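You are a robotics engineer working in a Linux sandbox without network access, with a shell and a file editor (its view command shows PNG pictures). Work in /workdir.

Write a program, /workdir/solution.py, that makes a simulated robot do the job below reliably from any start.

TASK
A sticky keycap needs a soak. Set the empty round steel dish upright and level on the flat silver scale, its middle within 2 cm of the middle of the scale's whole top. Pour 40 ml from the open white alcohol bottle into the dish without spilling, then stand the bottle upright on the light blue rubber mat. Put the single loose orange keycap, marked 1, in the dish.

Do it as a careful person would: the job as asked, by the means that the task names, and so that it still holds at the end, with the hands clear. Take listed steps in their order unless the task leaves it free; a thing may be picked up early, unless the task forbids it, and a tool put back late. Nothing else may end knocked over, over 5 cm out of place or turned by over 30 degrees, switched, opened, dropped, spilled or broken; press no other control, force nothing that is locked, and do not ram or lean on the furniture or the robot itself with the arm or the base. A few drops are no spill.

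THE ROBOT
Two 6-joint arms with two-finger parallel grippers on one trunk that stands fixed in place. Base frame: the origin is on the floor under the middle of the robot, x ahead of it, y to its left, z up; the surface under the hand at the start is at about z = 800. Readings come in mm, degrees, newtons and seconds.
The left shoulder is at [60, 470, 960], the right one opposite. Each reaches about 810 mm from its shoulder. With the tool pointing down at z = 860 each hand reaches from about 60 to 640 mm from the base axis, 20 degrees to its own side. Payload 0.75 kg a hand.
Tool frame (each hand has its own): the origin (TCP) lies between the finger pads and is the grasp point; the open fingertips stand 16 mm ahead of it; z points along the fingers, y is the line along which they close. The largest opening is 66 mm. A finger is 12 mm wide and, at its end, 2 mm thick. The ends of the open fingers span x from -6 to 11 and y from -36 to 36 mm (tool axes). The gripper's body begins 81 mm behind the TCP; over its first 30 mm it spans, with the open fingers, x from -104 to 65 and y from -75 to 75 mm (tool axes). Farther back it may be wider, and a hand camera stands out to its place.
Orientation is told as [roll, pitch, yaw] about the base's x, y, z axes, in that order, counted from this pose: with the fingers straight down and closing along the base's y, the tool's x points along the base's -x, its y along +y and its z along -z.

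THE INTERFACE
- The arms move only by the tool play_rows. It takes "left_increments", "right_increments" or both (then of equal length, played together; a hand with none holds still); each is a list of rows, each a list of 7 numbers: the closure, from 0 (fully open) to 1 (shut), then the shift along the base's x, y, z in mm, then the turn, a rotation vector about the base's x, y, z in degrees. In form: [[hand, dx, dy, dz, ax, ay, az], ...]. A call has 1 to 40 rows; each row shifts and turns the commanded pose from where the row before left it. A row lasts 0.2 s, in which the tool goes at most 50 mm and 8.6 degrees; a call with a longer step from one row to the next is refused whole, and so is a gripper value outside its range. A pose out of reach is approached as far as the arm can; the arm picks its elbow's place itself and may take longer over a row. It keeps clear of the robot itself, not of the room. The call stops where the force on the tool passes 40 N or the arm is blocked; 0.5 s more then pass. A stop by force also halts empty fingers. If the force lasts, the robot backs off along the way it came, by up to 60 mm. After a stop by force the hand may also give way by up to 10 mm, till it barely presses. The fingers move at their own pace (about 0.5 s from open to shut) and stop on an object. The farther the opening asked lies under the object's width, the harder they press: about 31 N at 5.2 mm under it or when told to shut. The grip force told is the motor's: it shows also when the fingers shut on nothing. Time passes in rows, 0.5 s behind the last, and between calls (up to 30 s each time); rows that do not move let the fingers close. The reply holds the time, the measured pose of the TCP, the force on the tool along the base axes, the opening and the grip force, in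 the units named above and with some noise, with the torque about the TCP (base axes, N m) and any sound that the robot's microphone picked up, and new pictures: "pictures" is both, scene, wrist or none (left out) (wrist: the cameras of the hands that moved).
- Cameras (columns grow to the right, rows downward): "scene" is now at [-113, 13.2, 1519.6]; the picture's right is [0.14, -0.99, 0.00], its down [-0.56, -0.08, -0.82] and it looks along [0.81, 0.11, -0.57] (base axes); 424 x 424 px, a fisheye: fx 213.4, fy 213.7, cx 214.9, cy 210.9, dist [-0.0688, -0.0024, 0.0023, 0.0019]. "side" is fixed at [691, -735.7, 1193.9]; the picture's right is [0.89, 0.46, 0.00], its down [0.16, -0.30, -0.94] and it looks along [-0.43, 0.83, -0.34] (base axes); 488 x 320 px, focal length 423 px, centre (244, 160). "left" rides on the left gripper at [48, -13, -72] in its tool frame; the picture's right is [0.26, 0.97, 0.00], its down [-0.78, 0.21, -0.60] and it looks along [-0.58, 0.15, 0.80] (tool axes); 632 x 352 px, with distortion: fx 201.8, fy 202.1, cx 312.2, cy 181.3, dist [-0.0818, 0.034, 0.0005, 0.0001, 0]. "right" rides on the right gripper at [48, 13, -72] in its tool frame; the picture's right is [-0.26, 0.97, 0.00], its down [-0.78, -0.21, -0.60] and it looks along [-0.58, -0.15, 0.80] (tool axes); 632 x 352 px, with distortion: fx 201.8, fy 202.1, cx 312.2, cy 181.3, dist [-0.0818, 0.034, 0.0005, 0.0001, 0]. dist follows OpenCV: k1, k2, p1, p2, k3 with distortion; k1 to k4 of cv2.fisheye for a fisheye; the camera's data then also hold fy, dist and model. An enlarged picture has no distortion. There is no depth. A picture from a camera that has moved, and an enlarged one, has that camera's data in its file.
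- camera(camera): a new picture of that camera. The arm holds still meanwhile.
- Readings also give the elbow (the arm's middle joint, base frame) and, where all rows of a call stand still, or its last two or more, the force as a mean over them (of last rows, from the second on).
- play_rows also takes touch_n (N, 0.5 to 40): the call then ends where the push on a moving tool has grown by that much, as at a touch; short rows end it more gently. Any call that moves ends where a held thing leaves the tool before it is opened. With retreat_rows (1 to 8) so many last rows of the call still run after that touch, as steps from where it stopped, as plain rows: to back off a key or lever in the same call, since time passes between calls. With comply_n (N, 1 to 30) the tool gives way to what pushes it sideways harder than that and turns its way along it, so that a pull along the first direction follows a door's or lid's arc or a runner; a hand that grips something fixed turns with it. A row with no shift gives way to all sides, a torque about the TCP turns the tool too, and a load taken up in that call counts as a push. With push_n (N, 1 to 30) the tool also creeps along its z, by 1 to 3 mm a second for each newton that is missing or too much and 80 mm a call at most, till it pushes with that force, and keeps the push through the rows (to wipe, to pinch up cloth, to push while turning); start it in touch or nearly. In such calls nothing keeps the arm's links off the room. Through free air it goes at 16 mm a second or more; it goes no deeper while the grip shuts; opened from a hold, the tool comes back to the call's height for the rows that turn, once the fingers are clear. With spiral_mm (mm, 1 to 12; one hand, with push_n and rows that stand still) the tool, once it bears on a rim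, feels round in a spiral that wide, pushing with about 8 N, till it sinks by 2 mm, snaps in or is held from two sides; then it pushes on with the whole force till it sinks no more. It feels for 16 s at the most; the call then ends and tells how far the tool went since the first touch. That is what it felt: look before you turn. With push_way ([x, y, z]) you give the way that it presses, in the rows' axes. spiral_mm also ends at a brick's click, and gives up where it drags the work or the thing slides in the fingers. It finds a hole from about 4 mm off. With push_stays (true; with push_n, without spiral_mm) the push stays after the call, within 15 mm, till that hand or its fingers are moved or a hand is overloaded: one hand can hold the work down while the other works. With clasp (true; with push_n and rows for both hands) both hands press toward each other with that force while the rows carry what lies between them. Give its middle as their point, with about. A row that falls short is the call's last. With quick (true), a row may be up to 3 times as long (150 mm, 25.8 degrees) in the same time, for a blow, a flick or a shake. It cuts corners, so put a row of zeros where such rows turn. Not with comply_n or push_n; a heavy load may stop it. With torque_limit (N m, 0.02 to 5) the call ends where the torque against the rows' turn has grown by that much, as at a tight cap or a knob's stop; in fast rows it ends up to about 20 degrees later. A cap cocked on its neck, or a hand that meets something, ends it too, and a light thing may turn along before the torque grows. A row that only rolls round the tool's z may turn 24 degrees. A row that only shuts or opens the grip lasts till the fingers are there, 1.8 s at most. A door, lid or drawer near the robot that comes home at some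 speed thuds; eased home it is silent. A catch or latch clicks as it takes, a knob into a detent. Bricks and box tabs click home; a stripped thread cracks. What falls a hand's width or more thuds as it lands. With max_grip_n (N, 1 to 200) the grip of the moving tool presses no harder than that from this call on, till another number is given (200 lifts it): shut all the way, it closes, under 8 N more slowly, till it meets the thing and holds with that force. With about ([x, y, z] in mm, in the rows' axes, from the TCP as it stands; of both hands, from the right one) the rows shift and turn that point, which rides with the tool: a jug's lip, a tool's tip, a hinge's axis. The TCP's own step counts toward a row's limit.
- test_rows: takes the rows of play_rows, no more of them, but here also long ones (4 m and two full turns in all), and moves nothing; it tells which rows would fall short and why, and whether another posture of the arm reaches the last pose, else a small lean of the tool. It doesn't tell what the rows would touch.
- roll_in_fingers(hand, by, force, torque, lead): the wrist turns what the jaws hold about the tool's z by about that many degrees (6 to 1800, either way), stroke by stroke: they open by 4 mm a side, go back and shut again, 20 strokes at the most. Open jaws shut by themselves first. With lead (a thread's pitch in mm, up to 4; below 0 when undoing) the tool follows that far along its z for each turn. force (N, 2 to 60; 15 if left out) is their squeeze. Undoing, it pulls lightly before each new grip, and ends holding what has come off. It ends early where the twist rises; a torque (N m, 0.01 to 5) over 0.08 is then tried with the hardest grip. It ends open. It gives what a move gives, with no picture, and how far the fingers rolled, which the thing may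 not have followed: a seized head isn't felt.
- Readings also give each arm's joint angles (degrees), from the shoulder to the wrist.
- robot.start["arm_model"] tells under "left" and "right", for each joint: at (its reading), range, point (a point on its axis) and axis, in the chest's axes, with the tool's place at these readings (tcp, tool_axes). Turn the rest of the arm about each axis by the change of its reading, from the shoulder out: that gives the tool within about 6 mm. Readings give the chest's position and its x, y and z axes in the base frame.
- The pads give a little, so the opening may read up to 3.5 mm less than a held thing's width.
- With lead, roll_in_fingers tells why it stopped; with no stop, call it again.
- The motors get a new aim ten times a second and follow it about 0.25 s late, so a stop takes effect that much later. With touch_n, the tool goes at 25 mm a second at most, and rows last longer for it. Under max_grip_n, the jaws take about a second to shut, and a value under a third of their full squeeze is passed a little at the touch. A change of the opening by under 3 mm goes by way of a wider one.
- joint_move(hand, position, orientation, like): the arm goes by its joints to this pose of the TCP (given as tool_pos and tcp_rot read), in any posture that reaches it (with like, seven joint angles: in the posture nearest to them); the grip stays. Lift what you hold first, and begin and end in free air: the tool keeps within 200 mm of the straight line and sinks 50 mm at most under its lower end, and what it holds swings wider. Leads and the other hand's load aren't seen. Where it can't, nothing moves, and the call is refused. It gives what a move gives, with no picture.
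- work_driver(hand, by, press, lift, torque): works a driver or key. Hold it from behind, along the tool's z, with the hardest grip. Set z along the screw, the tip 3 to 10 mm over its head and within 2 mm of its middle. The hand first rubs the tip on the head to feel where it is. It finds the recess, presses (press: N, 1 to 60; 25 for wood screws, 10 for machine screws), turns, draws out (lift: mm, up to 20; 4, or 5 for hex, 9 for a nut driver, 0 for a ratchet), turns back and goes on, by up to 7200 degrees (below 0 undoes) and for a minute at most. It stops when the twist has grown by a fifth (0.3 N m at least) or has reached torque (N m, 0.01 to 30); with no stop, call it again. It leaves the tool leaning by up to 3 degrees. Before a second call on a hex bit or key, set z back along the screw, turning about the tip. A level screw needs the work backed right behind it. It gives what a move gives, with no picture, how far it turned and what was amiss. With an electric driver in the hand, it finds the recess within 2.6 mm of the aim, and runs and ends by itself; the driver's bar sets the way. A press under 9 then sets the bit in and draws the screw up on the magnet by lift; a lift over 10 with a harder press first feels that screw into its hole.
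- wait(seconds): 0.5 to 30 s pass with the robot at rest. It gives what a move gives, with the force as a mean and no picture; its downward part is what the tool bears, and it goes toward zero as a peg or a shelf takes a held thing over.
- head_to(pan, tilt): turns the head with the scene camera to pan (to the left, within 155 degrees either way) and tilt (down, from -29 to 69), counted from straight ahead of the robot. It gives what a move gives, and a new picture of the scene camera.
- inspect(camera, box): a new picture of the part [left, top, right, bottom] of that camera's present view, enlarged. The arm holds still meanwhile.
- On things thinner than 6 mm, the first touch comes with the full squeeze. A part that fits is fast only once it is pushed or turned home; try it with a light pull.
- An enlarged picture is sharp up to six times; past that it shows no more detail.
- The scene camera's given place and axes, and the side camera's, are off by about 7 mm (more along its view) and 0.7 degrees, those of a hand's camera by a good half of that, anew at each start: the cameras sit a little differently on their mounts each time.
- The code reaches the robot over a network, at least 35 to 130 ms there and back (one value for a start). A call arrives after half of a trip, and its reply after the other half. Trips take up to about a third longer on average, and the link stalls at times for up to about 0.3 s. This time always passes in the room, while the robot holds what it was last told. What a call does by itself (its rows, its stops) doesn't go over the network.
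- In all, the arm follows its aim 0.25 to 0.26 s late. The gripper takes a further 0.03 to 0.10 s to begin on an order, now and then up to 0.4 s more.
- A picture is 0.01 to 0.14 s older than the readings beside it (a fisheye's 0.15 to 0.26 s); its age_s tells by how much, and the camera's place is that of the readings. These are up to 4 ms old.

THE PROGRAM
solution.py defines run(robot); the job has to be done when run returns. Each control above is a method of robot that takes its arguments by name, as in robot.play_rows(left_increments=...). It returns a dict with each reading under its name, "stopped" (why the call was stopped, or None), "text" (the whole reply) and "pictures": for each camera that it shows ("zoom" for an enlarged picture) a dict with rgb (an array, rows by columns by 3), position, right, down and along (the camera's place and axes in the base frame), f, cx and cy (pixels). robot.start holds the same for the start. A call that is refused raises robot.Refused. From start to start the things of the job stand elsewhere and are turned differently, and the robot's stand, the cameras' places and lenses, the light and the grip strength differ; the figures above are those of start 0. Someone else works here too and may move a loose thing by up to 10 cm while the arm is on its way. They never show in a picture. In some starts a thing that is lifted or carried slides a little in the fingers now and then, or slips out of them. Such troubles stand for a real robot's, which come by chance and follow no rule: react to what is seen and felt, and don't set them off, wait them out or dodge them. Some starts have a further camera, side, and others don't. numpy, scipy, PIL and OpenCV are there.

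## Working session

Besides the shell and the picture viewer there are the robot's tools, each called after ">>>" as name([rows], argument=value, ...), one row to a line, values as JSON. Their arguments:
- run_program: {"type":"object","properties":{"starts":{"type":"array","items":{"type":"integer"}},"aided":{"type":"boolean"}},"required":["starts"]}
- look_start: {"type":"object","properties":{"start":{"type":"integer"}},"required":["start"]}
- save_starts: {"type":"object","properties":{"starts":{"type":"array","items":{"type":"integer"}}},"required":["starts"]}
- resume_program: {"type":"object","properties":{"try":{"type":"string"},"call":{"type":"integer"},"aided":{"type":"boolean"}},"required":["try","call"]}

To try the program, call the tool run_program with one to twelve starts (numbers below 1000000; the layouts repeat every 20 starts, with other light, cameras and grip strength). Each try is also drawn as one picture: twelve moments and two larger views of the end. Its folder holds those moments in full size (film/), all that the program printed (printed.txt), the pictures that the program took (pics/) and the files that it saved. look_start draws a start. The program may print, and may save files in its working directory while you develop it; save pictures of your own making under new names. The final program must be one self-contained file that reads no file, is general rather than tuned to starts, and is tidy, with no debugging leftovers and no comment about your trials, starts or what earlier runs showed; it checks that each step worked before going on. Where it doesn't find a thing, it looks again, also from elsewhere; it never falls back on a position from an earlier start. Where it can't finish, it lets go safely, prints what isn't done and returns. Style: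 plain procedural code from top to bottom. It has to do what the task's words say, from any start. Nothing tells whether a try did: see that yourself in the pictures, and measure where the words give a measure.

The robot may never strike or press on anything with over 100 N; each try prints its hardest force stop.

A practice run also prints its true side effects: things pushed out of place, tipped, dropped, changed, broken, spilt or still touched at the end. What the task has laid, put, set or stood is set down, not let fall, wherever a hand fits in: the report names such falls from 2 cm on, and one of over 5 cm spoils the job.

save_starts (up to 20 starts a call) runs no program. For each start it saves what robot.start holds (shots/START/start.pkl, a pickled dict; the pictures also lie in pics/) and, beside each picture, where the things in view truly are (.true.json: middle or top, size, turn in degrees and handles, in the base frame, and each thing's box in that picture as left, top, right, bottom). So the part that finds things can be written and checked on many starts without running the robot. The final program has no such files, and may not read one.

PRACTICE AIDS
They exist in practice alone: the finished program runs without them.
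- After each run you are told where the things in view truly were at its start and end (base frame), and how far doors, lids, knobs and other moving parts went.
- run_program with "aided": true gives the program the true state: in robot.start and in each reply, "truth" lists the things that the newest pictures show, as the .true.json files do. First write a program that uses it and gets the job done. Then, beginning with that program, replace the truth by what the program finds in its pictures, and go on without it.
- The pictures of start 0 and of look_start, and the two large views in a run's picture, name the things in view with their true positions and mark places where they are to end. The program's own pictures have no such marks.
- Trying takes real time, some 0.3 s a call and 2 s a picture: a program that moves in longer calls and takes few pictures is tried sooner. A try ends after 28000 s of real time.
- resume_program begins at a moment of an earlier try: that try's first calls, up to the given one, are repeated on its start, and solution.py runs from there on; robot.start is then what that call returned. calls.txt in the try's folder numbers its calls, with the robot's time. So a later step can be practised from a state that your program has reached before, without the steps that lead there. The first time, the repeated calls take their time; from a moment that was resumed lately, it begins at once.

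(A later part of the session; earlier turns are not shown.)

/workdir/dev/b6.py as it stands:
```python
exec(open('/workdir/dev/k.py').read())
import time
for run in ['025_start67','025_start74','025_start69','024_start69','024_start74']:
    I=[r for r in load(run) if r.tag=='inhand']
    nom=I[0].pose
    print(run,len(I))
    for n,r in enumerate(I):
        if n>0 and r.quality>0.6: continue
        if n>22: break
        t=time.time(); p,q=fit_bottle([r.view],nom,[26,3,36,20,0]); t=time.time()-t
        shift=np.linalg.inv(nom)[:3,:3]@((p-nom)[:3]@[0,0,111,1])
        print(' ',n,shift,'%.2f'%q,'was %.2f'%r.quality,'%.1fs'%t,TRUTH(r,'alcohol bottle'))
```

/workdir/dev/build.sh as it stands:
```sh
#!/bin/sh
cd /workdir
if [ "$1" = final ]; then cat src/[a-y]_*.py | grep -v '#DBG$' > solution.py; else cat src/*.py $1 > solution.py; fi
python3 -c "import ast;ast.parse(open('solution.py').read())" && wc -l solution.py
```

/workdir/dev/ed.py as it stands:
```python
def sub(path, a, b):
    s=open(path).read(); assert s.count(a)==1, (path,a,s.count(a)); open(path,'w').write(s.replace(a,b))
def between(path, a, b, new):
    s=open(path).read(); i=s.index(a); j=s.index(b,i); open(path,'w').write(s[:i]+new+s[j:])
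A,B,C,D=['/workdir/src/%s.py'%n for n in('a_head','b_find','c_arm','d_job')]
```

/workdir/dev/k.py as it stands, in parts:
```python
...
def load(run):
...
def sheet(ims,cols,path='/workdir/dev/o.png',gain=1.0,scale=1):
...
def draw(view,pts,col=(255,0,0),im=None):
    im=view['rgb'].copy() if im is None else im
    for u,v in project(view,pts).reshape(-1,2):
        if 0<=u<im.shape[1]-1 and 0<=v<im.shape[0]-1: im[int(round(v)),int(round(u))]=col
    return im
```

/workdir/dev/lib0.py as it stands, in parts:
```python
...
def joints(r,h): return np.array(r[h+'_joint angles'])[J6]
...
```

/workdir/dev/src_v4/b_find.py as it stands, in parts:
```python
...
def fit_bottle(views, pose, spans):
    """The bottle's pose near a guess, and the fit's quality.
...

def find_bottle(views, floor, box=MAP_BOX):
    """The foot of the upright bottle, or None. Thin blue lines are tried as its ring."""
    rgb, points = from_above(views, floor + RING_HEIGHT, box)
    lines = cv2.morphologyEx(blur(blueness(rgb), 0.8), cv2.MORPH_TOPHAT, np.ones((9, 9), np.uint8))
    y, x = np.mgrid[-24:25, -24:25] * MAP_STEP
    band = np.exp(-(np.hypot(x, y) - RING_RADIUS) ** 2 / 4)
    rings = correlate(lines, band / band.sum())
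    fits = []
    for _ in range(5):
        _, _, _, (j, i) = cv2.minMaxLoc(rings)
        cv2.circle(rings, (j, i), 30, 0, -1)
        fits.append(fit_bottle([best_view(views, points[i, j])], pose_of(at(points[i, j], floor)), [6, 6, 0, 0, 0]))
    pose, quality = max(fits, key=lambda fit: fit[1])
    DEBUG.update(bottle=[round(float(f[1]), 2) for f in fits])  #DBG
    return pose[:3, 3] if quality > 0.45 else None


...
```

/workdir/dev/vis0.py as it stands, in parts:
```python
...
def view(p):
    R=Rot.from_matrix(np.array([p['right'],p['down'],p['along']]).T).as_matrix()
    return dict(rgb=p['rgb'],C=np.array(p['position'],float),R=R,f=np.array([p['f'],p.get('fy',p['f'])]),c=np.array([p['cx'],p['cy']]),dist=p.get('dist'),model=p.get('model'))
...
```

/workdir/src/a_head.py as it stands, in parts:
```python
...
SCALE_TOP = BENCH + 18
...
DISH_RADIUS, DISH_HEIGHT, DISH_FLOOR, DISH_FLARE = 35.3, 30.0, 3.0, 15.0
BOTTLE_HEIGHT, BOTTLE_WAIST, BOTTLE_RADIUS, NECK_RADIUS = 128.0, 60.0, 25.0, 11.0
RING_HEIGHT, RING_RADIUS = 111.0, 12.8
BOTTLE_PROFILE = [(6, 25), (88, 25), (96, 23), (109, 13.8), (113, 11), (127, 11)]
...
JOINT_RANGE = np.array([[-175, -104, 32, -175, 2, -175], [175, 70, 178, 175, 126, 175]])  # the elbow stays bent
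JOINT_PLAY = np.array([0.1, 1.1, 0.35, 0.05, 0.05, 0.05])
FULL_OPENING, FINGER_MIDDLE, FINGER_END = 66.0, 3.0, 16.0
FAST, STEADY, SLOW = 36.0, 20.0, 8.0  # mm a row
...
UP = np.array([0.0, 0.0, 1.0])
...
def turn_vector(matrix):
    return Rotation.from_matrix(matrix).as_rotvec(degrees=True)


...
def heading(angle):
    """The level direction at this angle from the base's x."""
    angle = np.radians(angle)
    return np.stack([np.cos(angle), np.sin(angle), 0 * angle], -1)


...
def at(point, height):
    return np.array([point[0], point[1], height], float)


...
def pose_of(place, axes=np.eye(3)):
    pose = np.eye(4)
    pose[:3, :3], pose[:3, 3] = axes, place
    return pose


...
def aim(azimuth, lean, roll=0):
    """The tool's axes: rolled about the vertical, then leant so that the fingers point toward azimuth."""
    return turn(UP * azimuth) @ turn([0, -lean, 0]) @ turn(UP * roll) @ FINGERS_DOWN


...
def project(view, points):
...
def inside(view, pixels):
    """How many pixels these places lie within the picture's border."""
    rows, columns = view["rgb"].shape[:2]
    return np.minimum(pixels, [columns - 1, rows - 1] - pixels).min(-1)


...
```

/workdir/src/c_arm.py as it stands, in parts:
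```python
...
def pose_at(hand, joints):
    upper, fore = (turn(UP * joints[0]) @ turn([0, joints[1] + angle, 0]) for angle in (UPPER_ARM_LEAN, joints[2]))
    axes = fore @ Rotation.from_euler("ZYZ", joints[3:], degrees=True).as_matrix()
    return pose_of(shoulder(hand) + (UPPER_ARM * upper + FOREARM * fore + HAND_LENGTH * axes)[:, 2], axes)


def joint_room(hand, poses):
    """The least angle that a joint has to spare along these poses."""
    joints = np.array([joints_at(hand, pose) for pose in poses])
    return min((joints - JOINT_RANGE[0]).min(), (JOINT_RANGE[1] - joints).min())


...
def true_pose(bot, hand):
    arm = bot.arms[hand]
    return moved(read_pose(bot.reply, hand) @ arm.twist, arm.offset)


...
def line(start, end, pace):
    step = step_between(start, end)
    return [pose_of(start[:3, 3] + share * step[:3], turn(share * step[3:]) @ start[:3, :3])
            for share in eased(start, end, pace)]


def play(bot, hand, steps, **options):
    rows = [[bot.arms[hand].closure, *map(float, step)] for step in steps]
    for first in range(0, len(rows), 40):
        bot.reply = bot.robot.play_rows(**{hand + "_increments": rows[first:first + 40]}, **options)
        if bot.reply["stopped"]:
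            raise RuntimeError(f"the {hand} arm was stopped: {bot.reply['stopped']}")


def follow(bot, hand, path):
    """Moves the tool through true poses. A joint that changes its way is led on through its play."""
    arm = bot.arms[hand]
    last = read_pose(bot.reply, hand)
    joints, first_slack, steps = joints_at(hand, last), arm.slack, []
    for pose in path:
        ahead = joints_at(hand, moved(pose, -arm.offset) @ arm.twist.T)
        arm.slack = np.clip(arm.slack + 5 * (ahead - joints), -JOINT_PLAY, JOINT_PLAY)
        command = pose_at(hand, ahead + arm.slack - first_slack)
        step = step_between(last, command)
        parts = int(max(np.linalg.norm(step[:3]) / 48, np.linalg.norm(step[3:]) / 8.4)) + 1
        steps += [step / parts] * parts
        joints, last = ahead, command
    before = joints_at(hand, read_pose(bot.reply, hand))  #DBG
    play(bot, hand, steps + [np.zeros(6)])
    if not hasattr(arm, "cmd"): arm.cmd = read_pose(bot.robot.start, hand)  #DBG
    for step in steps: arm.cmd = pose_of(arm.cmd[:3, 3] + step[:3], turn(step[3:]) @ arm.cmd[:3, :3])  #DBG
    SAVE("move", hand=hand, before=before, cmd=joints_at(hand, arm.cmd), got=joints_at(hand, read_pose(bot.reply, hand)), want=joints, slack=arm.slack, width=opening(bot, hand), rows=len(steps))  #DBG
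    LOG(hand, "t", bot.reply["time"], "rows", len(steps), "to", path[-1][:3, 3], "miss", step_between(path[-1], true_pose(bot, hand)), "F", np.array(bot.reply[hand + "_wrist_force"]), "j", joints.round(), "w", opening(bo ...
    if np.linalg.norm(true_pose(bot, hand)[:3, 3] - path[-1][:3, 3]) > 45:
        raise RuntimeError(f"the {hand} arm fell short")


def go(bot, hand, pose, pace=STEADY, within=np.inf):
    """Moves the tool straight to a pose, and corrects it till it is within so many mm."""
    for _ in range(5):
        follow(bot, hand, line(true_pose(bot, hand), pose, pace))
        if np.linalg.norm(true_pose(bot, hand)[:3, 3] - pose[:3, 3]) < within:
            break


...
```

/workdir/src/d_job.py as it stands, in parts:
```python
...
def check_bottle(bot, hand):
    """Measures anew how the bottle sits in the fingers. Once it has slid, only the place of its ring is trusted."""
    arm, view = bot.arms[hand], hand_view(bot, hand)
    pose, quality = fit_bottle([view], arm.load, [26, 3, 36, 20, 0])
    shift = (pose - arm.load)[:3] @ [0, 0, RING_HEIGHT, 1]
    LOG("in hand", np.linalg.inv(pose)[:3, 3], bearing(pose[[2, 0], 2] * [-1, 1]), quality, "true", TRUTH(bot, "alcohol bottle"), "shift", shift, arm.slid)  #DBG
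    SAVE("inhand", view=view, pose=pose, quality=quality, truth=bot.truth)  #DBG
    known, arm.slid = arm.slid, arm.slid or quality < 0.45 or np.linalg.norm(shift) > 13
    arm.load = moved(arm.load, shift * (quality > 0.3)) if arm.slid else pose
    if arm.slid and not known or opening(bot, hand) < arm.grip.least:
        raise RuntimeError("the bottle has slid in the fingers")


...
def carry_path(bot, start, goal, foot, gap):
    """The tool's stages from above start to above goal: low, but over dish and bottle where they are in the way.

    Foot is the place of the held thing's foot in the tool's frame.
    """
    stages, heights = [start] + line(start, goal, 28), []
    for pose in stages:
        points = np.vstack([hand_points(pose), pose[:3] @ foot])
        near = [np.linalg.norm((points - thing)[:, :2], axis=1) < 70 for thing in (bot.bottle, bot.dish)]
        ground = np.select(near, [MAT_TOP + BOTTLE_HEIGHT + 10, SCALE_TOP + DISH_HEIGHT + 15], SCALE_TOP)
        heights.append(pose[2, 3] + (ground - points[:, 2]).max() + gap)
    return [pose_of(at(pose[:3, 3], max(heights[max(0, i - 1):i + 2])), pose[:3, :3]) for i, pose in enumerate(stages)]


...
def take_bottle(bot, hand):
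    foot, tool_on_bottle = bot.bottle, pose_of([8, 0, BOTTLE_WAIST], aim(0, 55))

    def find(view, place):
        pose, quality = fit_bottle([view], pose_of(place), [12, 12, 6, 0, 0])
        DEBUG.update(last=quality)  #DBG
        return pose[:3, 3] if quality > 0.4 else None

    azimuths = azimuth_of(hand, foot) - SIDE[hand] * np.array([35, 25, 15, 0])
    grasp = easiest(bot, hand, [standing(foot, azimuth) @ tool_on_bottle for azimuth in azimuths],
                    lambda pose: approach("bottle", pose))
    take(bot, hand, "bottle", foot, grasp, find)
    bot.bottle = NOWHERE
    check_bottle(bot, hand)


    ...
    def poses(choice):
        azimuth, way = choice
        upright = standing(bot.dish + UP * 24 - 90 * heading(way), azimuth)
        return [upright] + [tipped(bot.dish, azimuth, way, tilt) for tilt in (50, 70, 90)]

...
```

```bash
cd /workdir && cat > dev/b7.py <<'EOF'
exec(open('/workdir/dev/k.py').read())
nom=np.linalg.inv(pose_of([8,0,60],aim(0,55)))
spans=eval(sys.argv[1])
for run in sys.argv[2:]:
    I=[r for r in load(run) if r.tag=='inhand']
    p=nom; Q=[];L=[];S=[];t=time.time()
    for r in I[::2]:
        p2,q=fit_bottle([r.view],p,spans)
        S.append(np.linalg.norm((p2-p)[:3]@[0,0,111,1])); p=p2
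        Q.append(q); L.append(np.r_[np.linalg.inv(p)[:3,3],turn_vector(nom[:3,:3].T@p[:3,:3])])
    L=np.array(L)
    print(run,'q %.2f %.2f'%(min(Q),np.median(Q)),'shift %.1f'%max(S[1:]),'med',np.median(L,0),'range',np.ptp(L,axis=0),'%.1fs'%((time.time()-t)/len(Q)),flush=True)
EOF
export OMP_NUM_THREADS=1; python3 dev/b7.py "[26,3,36,12,6]" 027_start82 027_start83 027_start84 027_start85 027_start86 027_start87 > /tmp/a.txt & python3 dev/b7.py "[26,3,36,12,6]" 027_start88 027_start89 027_start90 027_start91 027_start92 027_start93 > /tmp/b.txt; wait; cat /tmp/a.txt /tmp/b.txt; sed -i 's/\[26,3,36,20,0\]/[26,3,36,12,6]/' dev/b6.py; python3 dev/b6.py | cut -c1-100 | head -40
```

```text
027_start82 q 0.67 0.71 shift 2.8 med [ 8.6 -0.6 59.9 -1.  -0.5  0. ] range [1.4 0.5 3.6 0.  3.  0. ] 0.6s
027_start83 q 0.54 0.64 shift 8.7 med [12.7  0.  60.3  0.  -1.   0. ] range [9.2 1.1 2.2 1.5 4.5 0. ] 0.6s
027_start84 q 0.71 0.75 shift 5.7 med [13.2  0.5 63.7 -2.5 -1.5 -0. ] range [8.  1.2 4.6 3.  9.  0.2] 0.6s
027_start85 q 0.65 0.71 shift 3.3 med [ 9.7  1.1 62.1  1.  -0.7 -0. ] range [1.2 1.6 2.1 1.  3.  0. ] 0.6s
027_start86 q 0.68 0.70 shift 3.2 med [10.4 -1.  61.3 -0.  -0.5  0. ] range [2.1 1.  2.2 0.5 3.  0. ] 0.6s
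027_start87 q 0.68 0.72 shift 3.8 med [10.   0.1 61.3  1.   0.5  0. ] range [1.9 1.6 2.5 1.  3.  0. ] 0.6s
027_start88 q 0.70 0.73 shift 2.8 med [ 8.6 -0.5 60.3 -0.  -0.5  0. ] range [1.3 0.5 1.8 0.5 2.  0. ] 0.6s
027_start89 q 0.72 0.75 shift 2.5 med [ 9.2 -0.1 61.3 -0.5 -0.5  0. ] range [2.3 1.1 2.  1.5 2.5 0. ] 0.5s
027_start90 q 0.64 0.68 shift 2.2 med [ 9.5  0.  59.5 -0.  -0.   0. ] range [1.2 1.5 1.4 0.5 1.5 0. ] 0.6s
027_start91 q 0.71 0.77 shift 3.4 med [ 8.6  1.  59.9  0.  -1.  -0. ] range [1.8 1.1 2.6 0.5 2.5 0. ] 0.6s
027_start92 q 0.69 0.75 shift 1.9 med [ 9.6 -0.5 62.4  0.  -0.5  0. ] range [1.1 1.1 1.  0.5 2.  0. ] 0.6s
027_start93 q 0.71 0.75 shift 3.9 med [ 8.8 -0.  61.2  0.5 -1.  -0. ] range [1.3 0.6 2.8 0.5 3.  0. ] 0.6s
025_start67 16
  0 [ 0.5 -0.5  0.5] 0.74 was 0.73 0.7s ([265.0, -168.0, 864.0], 0, [800.0, 928.0])
  9 [ -4.9  -6.6 -32. ] 0.56 was 0.37 0.7s ([383.0, -82.0, 866.0], 14, [797.0, 936.0])
  10 [ -5.6  -7.8 -34.1] 0.46 was 0.35 0.7s ([396.0, -74.0, 866.0], 25, [797.0, 934.0])
  11 [ -4.9  -8.3 -33.2] 0.43 was 0.33 0.7s ([408.0, -71.0, 865.0], 29, [795.0, 934.0])
  12 [ -4.   -7.  -31.1] 0.43 was 0.34 0.7s ([413.0, -67.0, 864.0], 33, [793.0, 935.0])
  13 [ -5.9  -7.1 -32.2] 0.42 was 0.32 0.7s ([413.0, -67.0, 864.0], 33, [793.0, 935.0])
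  14 [ -5.5  -6.5 -31.6] 0.39 was 0.32 0.7s ([415.0, -66.0, 864.0], 33, [793.0, 935.0])
  15 [ 23.5  -7.9 -37.5] 0.41 was 0.24 0.6s ([417.0, -93.0, 860.0], 46, [790.0, 930.0])
025_start74 25
  0 [-0.5  0.5 -0.5] 0.75 was 0.74 0.7s ([467.0, -262.0, 864.0], 0, [800.0, 928.0])
  9 [  0.6   1.1 -33.1] 0.60 was 0.52 0.8s ([465.0, -78.0, 866.0], 13, [798.0, 935.0])
  10 [  1.1   1.1 -33.2] 0.56 was 0.52 0.7s ([463.0, -79.0, 887.0], 15, [818.0, 955.0])
  11 [  1.1   1.1 -33.2] 0.56 was 0.50 0.7s ([462.0, -79.0, 901.0], 14, [833.0, 970.0])
  12 [  1.6   1.1 -33.2] 0.56 was 0.51 0.6s ([461.0, -80.0, 898.0], 14, [830.0, 966.0])
  13 [  1.6   1.1 -33.2] 0.56 was 0.51 0.6s ([461.0, -80.0, 898.0], 14, [830.0, 967.0])
  14 [  0.6   1.1 -33.1] 0.58 was 0.51 0.6s ([462.0, -80.0, 900.0], 14, [831.0, 968.0])
  15 [  0.6   1.1 -33.2] 0.55 was 0.51 0.7s ([461.0, -85.0, 896.0], 13, [827.0, 964.0])
  16 [  0.6   1.1 -33.1] 0.56 was 0.51 0.6s ([461.0, -86.0, 900.0], 13, [832.0, 968.0])
  17 [  0.1   1.1 -33.1] 0.58 was 0.53 0.7s ([459.0, -91.0, 900.0], 12, [832.0, 969.0])
  18 [ -0.4   1.6 -33.6] 0.57 was 0.52 0.6s ([461.0, -107.0, 902.0], 12, [834.0, 970.0])
  19 [  1.6   1.1 -33.2] 0.57 was 0.51 0.7s ([459.0, -131.0, 899.0], 8, [832.0, 966.0])
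  20 [  0.6   1.1 -33.2] 0.60 was 0.52 0.6s ([461.0, -157.0, 899.0], 2, [834.0, 964.0])
  21 [  0.6   1.1 -33.7] 0.60 was 0.52 0.7s ([462.0, -190.0, 900.0], 2, [835.0, 965.0])
  22 [  1.1   1.1 -33.2] 0.61 was 0.52 0.6s ([461.0, -221.0, 899.0], 2, [834.0, 964.0])
025_start69 54
  0 [-0.  0. -0.] 0.70 was 0.68 0.6s ([248.0, -237.0, 864.0], 0, [800.0, 928.0])
  1 [ -0.5  -1.5 -24.5] 0.62 was 0.55 0.6s ([248.0, -237.0, 874.0], 1, [810.0, 939.0])
  2 [ -0.5  -1.5 -24.5] 0.60 was 0.55 0.6s ([249.0, -237.0, 894.0], 1, [829.0, 958.0])
  3 [  1.   -1.5 -24. ] 0.61 was 0.56 0.6s ([248.0, -239.0, 895.0], 1, [831.0, 960.0])
  4 [  0.   -1.5 -24.5] 0.63 was 0.58 0.6s ([245.0, -241.0, 893.0], 2, [828.0, 958.0])
024_start69 3
  0 [0. 0. 0.] 0.68 was 0.68 0.6s None
  1 [  2.4   1.2 -28.7] 0.15 was 0.10 0.7s None
  2 [-13.5   2.  -28.5] 0.11 was 0.06 0.6s None
024_start74 3
  0 [ 0.5 -0.5 -0. ] 0.76 was 0.70 0.6s None
  2 [16.8 -2.6 37.5] 0.16 was 0.08 0.6s None
```

```bash
cd /workdir && grep mount runs/027_start83/log.txt; grep -E 'in hand|^watch' runs/027_start83/log.txt | cut -c1-110 | sed -n '1,4p;14,44p'; python3 - <<'EOF'
exec(open('/workdir/dev/k.py').read())
I=[r for r in load('027_start83') if r.tag=='inhand']
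nom=np.linalg.inv(pose_of([8,0,60],aim(0,55)))
def outline(p):
    h=np.arange(0,128,4.);r=np.interp(h,*np.transpose(BOTTLE_PROFILE))
    pts=[np.c_[0*h,s*r,h] for s in(1,-1)]+[UP*111+12.8*heading(np.arange(0,360,10))]
    return np.vstack(pts)@p[:3,:3].T+p[:3,3]
k=np.argsort([r.quality for r in I])
ims=[]
for n in [0,k[0],k[5],k[15]]:
    r=I[n]; p,q=fit_bottle([r.view],nom,[26,3,36,12,6]); print(n,q,np.linalg.inv(p)[:3,3]); ims.append(draw(r.view,outline(p))[:,100:530])
sheet(ims,4,gain=1.2)
EOF
```

```text
left mount [-1.  -0.2  7. ] 0.68
right mount [ 0.6 -1.4  2. ] 0.67
in hand [ 9.5 -0.  60. ] -55.00 0.66 true None shift [ 0.9 -0.  -1.2] False
in hand [ 9.5 -0.  60. ] -55.00 0.67 true None shift [0. 0. 0.] False
in hand [10.1 -0.  61.3] -54.00 0.68 true None shift [ 2.1 -0.  -0.4] False
in hand [ 9.6 -0.  60.4] -54.50 0.65 true None shift [-1.4  0.   0.2] False
in hand [11.5 -0.5 60. ] -55.50 0.63 true None shift [0.  0.5 0. ] False
watch [-0.1 -0.1 -1.4  1.6 -0.9  0. ] 0.75 est [ 70.3 -55.4 896.2] 1.42 true None 0
in hand [12.   0.5 60. ] -55.50 0.71 true None shift [ 0.3 -1.  -0.4] False
watch [ 5.1  2.4  9.8  0.3 -1.2  1. ] 0.52 est [ 51.4 -32.3 914.3] 45.84 true None 0
in hand [12.6  0.5 61.3] -54.50 0.80 true None shift [ 2.1 -0.  -0.4] False
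watch [-2.5  2.8  1.  -0.3  0.3 -0.6] 0.43 est [ 48.  -36.6 896.2] 54.27 true None 0
in hand [12.6  0.5 61.3] -54.50 0.78 true None shift [0. 0. 0.] False
watch [ 2.   2.3  0.6  0.8 -0.4  1.6] 0.43 est [ 54.1 -36.6 892.2] 59.98 true None 0
in hand [11.5  0.5 58.6] -56.00 0.77 true None shift [-3.9  0.   0.3] False
watch [ 1.4  0.8 -0.9  0.8  0.7  0.4] 0.45 est [ 52.6 -36.6 886.9] 62.71 true None 0
in hand [11.5  0.5 59.1] -56.00 0.77 true None shift [0.4 0.  0.3] False
watch [-0.4 -1.1  0.9 -0.4 -0.6 -0.1] 0.47 est [ 53.6 -42.9 881.4] 66.90 true None 0
in hand [12.   1.  59.6] -56.00 0.78 true None shift [ 0.7 -0.5 -0.1] False
watch [-1.1  0.1 -1.2  0.4  0.6  0.1] 0.47 est [ 54.8 -38.9 881.4] 68.14 true None 0
in hand [12.8  0.5 61.1] -54.00 0.77 true None shift [ 3.1  0.5 -1. ] False
watch [-1.9  2.1  3.2 -1.4 -1.  -1.8] 0.46 est [ 54.2 -37.7 880.1] 72.26 true None 0
in hand [12.1  1.  60. ] -56.00 0.73 true None shift [-2.7 -0.5  1.1] False
watch [ 2.  -1.1 -2.9  1.4  0.9  2.5] 0.48 est [ 55.3 -44.5 874.3] 74.91 true None 0
in hand [12.1  0.5 59.9] -55.50 0.73 true None shift [ 0.3  0.5 -0.4] False
watch [-1.5  0.5  2.8 -0.8 -0.5 -1.8] 0.45 est [ 55.1 -38.1 886.3] 78.30 true None 0
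in hand [17.1  1.5 60.1] -51.50 0.66 true None shift [ 6.1 -1.  -6.2] False
watch [-1.2 -2.4 -1.  -0.1  0.1 -0.7] 0.44 est [ 53.7 -47.2 882.7] 78.53 true None 0
in hand [17.1  1.5 59.7] -52.00 0.65 true None shift [-0.7  0.   0.1] False
watch [-0.3  1.1  0.9  0.2  0.3 -0.3] 0.46 est [ 57.  -39.1 885.2] 83.42 true None 0
in hand [18.1 -0.5 61.1] -51.50 0.53 true None shift [ 2.1  2.  -0.3] False
in hand [18.1 -0.  61.6] -51.50 0.52 true None shift [ 0.4 -0.5  0.3] False
in hand [18.7 -0.5 61.4] -51.00 0.53 true None shift [ 0.6  0.5 -0.8] False
in hand [18.6 -0.5 61.5] -51.50 0.52 true None shift [-0.3  0.   0.4] False
in hand [18.6 -0.5 60.7] -52.00 0.52 true None shift [-1.1 -0.  -0.2] False
in hand [18.1 -0.5 61. ] -51.50 0.51 true None shift [0.4 0.  0.3] False
in hand [18.7 -0.5 61.4] -51.00 0.50 true None shift [ 1.  -0.  -0.5] False
0 0.6620800780154023 [ 9.5  0.  60. ]
33 0.5481881292423758 [17.8 -0.4 60.2]
31 0.5746522437728183 [18.2 -0.4 60. ]
41 0.5687880774841286 [17.8 -0.4 60.2]
```

View /workdir/dev/o.png

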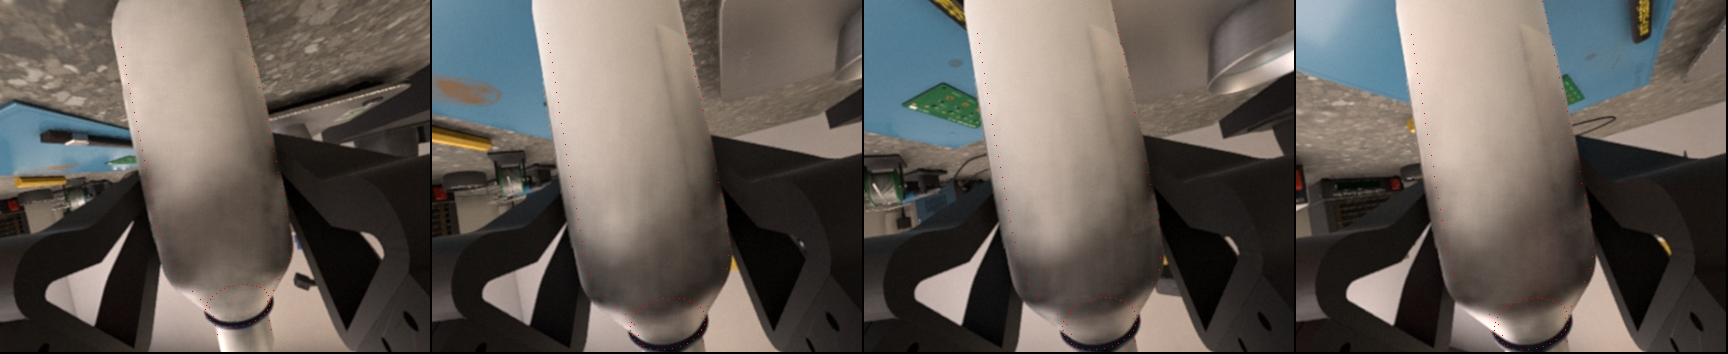

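```bash
cd /workdir && python3 - <<'EOF'
exec(open('/workdir/dev/k.py').read())
import re
v=[r for r in load('027_start83') if r.tag=='inhand'][0].view
base=v['place']-np.array([0.6,-1.4,2.0])
M=[]
for f in glob.glob('/workdir/runs/0[12]*/log.txt'):
    for l in open(f):
        m=re.match(r'(left|right) mount \[(.*)\] (\S+)',l)
        if m: M.append(np.array(m.group(2).split(),float))
M=np.unique(np.array(M),axis=0); print(len(M),M.min(0),M.max(0),M.std(0))
for waist,x,lean in [(60,8,55),(60,18,55),(64,8,55),(64,18,55),(60,4,55),(60,14,55),(60,8,60),(60,18,60),(62,5,58),(62,15,58),(60,8,50),(60,18,50)]:
    p=np.linalg.inv(pose_of([x,0,waist],aim(0,lean)))
    ring=(UP*111+12.8*heading(np.arange(0,360,10)))@p[:3,:3].T+p[:3,3]
    rows=[project(dict(v,place=base+m),ring)[:,1].max() for m in M]
    print(waist,x,lean,np.percentile(rows,[0,10,50,90,100]).round())
EOF
python3 - <<'EOF'
exec(open('/workdir/dev/k.py').read())
nom=np.linalg.inv(pose_of([8,0,60],aim(0,55)))
for run,ns in [('027_start83',[0,20,33,41]),('027_start90',[0,20,33]),('027_start82',[0,20,33])]:
  I=[r for r in load(run) if r.tag=='inhand']
  for n in ns:
    out=[]
    for cut in (352,325,300,285):
        v=dict(I[n].view,rgb=I[n].view['rgb'][:cut]); p,q=fit_bottle([v],nom,[26,3,36,12,6]); out+=[np.linalg.inv(p)[:3,3],'%.2f'%q]
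    print(run,n,*out)
EOF
```

```text
123 [-8.2 -6.3 -7.4] [10.8  7.6 14. ] [3.6 2.7 3.8]
60 8 55 [299. 309. 321. 340. 366.]
60 18 55 [317. 330. 345. 369. 408.]
64 8 55 [289. 300. 311. 328. 353.]
64 18 55 [307. 319. 333. 356. 392.]
60 4 55 [293. 303. 313. 330. 353.]
60 14 55 [310. 321. 335. 356. 389.]
60 8 60 [296. 305. 316. 333. 357.]
60 18 60 [315. 326. 341. 362. 396.]
62 5 58 [287. 298. 308. 324. 345.]
62 15 58 [305. 317. 329. 349. 380.]
60 8 50 [302. 313. 325. 345. 375.]
60 18 50 [319. 332. 349. 375. 421.]
027_start83 0 [ 9.5  0.  60. ] 0.66 [ 9.  0. 60.] 0.49 [ 9.6  0.  61.3] 0.34 [ 9.5  0.  61.5] 0.33
027_start83 20 [12.6  0.4 60.9] 0.77 [12.6  0.4 60.9] 0.53 [12.   0.5 61.5] 0.38 [12.   0.5 62. ] 0.37
027_start83 33 [17.8 -0.4 60.2] 0.55 [17.1 -0.4 60.7] 0.31 [17.8 -0.4 60.2] 0.32 [18.  -0.3 62.5] 0.31
027_start83 41 [17.8 -0.4 60.2] 0.57 [18.5 -0.4 62. ] 0.35 [17.7 -0.4 60.3] 0.33 [17.7 -0.4 60.3] 0.32
027_start90 0 [ 9.   0.  59.1] 0.71 [10.2 -0.6 62.2] 0.42 [ 9.1  0.  59.9] 0.35 [ 9.7 -0.6 62.3] 0.33
027_start90 20 [ 9.6  0.5 59.9] 0.75 [10.3  0.4 62.6] 0.42 [10.2  0.4 62.7] 0.36 [10.2  0.4 62.7] 0.35
027_start90 33 [ 9.6 -0.6 59.9] 0.66 [ 9.6 -0.6 59.9] 0.38 [ 9.4 -0.5 60.7] 0.33 [ 9.6 -0.5 63.4] 0.32
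027_start82 0 [ 8.6 -0.6 60.4] 0.69 [ 8.7 -0.7 61.7] 0.41 [ 8.7 -0.7 62.7] 0.32 [ 8.7 -0.7 62.7] 0.31
027_start82 20 [ 8.6 -1.1 60.4] 0.71 [ 8.6 -1.1 59.9] 0.40 [ 8.7 -1.2 62.7] 0.33 [ 8.5 -1.2 62.5] 0.31
027_start82 33 [ 8.5 -1.1 60.5] 0.70 [ 9.2 -1.2 62.3] 0.40 [ 8.6 -1.2 62.9] 0.32 [ 8.5 -1.2 63. ] 0.32
```

```bash
cd /workdir && cp -r src dev/src_v5 && cat > dev/e.py <<'EOF'
exec(open('/workdir/dev/ed.py').read())
sub(B,'''def find_bottle(views''','''def fit_near_bottle(view, pose, spans):
    """The same for a hand's view. So near, the ring may lie beyond the picture, and the rest counts for more."""
    pose, quality = fit_bottle([view], pose, spans)
    ring = (UP * RING_HEIGHT + RING_RADIUS * heading(np.arange(0, 360, 30))) @ pose[:3, :3].T + pose[:3, 3]
    return pose, quality * (1 if inside(view, project(view, ring)).min() > 2 else 1.7)


def find_bottle(views''')
sub(D,'fit_bottle([view], arm.load, [26, 3, 36, 20, 0])','fit_near_bottle(view, arm.load, [26, 3, 36, 12, 6])')
sub(D,'arm.slid or quality < 0.45 or','arm.slid or quality < 0.4 or')
sub(D,'fit_bottle([view], pose_of(place), [12, 12, 6, 0, 0])','fit_near_bottle(view, pose_of(place), [12, 12, 6, 0, 0])')
sub(D,'pose_of([8, 0, BOTTLE_WAIST], aim(0, 55))','pose_of([6, 0, BOTTLE_WAIST], aim(0, 55))')
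sub(D,'SCALE_TOP + DISH_HEIGHT + 15], SCALE_TOP)','SCALE_TOP + DISH_HEIGHT + 4], SCALE_TOP)')
EOF
python3 dev/e.py; cat > dev/b8.py <<'EOF'
exec(open('/workdir/dev/k.py').read())
nom=np.linalg.inv(pose_of([8,0,60],aim(0,55)))
for run in sys.argv[1:]:
    R=load(run); I=[r for r in R if r.tag=='inhand']
    Q=[];S=[]
    for r in I[::4]:
        p0,q0=fit_bottle([r.view],nom,[26,3,36,12,6])
        ring=(UP*111+12.8*heading(np.arange(0,360,10)))@p0[:3,:3].T+p0[:3,3]
        row=project(r.view,ring)[:,1].max()
        v=dict(r.view,rgb=r.view['rgb'][:int(row-30)]); p,q=fit_near_bottle(v,p0,[26,3,36,12,6])
        Q.append(q); S.append(np.linalg.norm((p-p0)[:3]@[0,0,111,1]))
    k=[n for n,r in enumerate(R) if r.tag=='inhand'][0]
    L=[r for r in R[:k] if r.tag=='look'][-1]
    foot=at((L.pose@I[0].pose)[:3,3],800)
    p0,q0=fit_near_bottle(L.view,pose_of(foot),[12,12,6,0,0])
    row=project(L.view,p0[:3,3]+UP*111+12.8*heading(np.arange(0,360,10)))[:,1].max()
    p,q=fit_near_bottle(dict(L.view,rgb=L.view['rgb'][:int(row-30)]),pose_of(foot),[12,12,6,0,0])
    print(run,'q',(np.array(Q)*100).round().astype(int),'shift',np.array(S).round().astype(int),'| take %.2f %.2f'%(q0,q),(p-p0)[:3,3],flush=True)
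EOF
export OMP_NUM_THREADS=1; python3 dev/b8.py 027_start82 027_start83 027_start84 027_start85 027_start86 027_start87 > /tmp/a.txt & python3 dev/b8.py 027_start88 027_start89 027_start90 027_start91 027_start92 027_start93 > /tmp/b.txt; wait; cat /tmp/a.txt /tmp/b.txt
```

```text
027_start82 q [56 51 57 57 58 57 62 60 56 57 59 58] shift [2 3 4 3 3 2 1 1 4 3 1 2] | take 0.69 0.52 [ 0.   0.  -1.5]
027_start83 q [59 61 59 58 65 64 58 56 57 57 58] shift [2 2 4 3 1 2 1 1 3 3 2] | take 0.68 0.58 [ 0.   0.5 -0.5]
027_start84 q [66 58 60 63 62 60 61 64 63 62 63 65 65] shift [1 2 1 1 0 2 1 2 2 4 5 2 2] | take 0.82 0.69 [0. 0. 0.]
027_start85 q [56 51 54 54 56 54 59 61 56 56 55 55 55] shift [ 1  2 13  1  3  1  2  3  2  2  1  3  2] | take 0.70 0.51 [0. 0. 2.]
027_start86 q [54 57 57 53 57 63 59 56 57 60 59] shift [1 3 1 1 1 1 1 4 2 1 1] | take 0.70 0.54 [0. 0. 0.]
027_start87 q [55 59 58 60 61 60 63 62 57 57 61 62 60] shift [2 1 1 1 1 1 3 1 3 2 2 3 1] | take 0.72 0.56 [ 0.   0.5 -0.5]
027_start88 q [59 58 59 61 58 61 62 59 60 61 61] shift [1 1 4 3 1 4 4 2 2 1 3] | take 0.73 0.56 [ 0.   0.  -1.5]
027_start89 q [61 52 55 57 61 60 65 62 62 59 61 60 59] shift [3 2 0 2 1 2 3 2 2 3 3 3 3] | take 0.74 0.57 [ 0.   0.  -1.5]
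027_start90 q [60 58 56 57 54 62 57 54 55 58 57 58] shift [1 4 1 3 2 3 3 2 3 3 1 3] | take 0.68 0.55 [ 0.   0.5 -0.5]
027_start91 q [62 56 54 64 63 63 68 63 64 64 68 67] shift [2 1 3 1 4 2 2 1 2 2 2 2] | take 0.75 0.59 [0.5 0.5 0. ]
027_start92 q [60 57 63 60 64 58 60 61 63 63 61] shift [2 1 1 1 4 7 1 1 1 1 2] | take 0.70 0.58 [ 0.   0.  -0.5]
027_start93 q [59 57 59 61 63 57 54 60 59 60] shift [1 1 2 1 2 4 1 1 1 3] | take 0.73 0.57 [ 0.  0. -1.]
```

```bash
cd /workdir && cat > dev/e.py <<'EOF'
exec(open('/workdir/dev/ed.py').read())
sub(A,'JOINT_PLAY = np.array([0.1, 1.1, 0.35, 0.05, 0.05, 0.05])\n','')
sub(C,'''def joint_room(''','''def joint_play(joints):
    """How far each joint trails its command. The shoulder's friction grows as the arm reaches out."""
    return np.array([0.1, np.interp(joints[1], [5, 45], [0.85, 1.3]), 0.35, 0.05, 0.05, 0.05])


def joint_room(''')
sub(C,'''def follow(bot, hand, path):
    """Moves the tool through true poses. A joint that changes its way is led on through its play."""''','''def follow(bot, hand, path, share=1.0):
    """Moves the tool through true poses. A joint that changes its way is led on through this share of its play."""''')
sub(C,'''        arm.slack = np.clip(arm.slack + 5 * (ahead - joints), -JOINT_PLAY, JOINT_PLAY)
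        command = pose_at(hand, ahead + arm.slack - first_slack)
''','''        arm.slack = np.clip(arm.slack + 5 * (ahead - joints) / joint_play(ahead), -1, 1)
        command = pose_at(hand, ahead + share * joint_play(ahead) * (arm.slack - first_slack))
''')
sub(C,'''    for _ in range(5):
        follow(bot, hand, line(true_pose(bot, hand), pose, pace))
''','''    for share in (1, 0.9, 0.8, 0.7, 0.6):
        follow(bot, hand, line(true_pose(bot, hand), pose, pace), share)
''')
EOF
python3 dev/e.py; grep -n JOINT_PLAY src/*; dev/build.sh
```

```text
1326 solution.py
```

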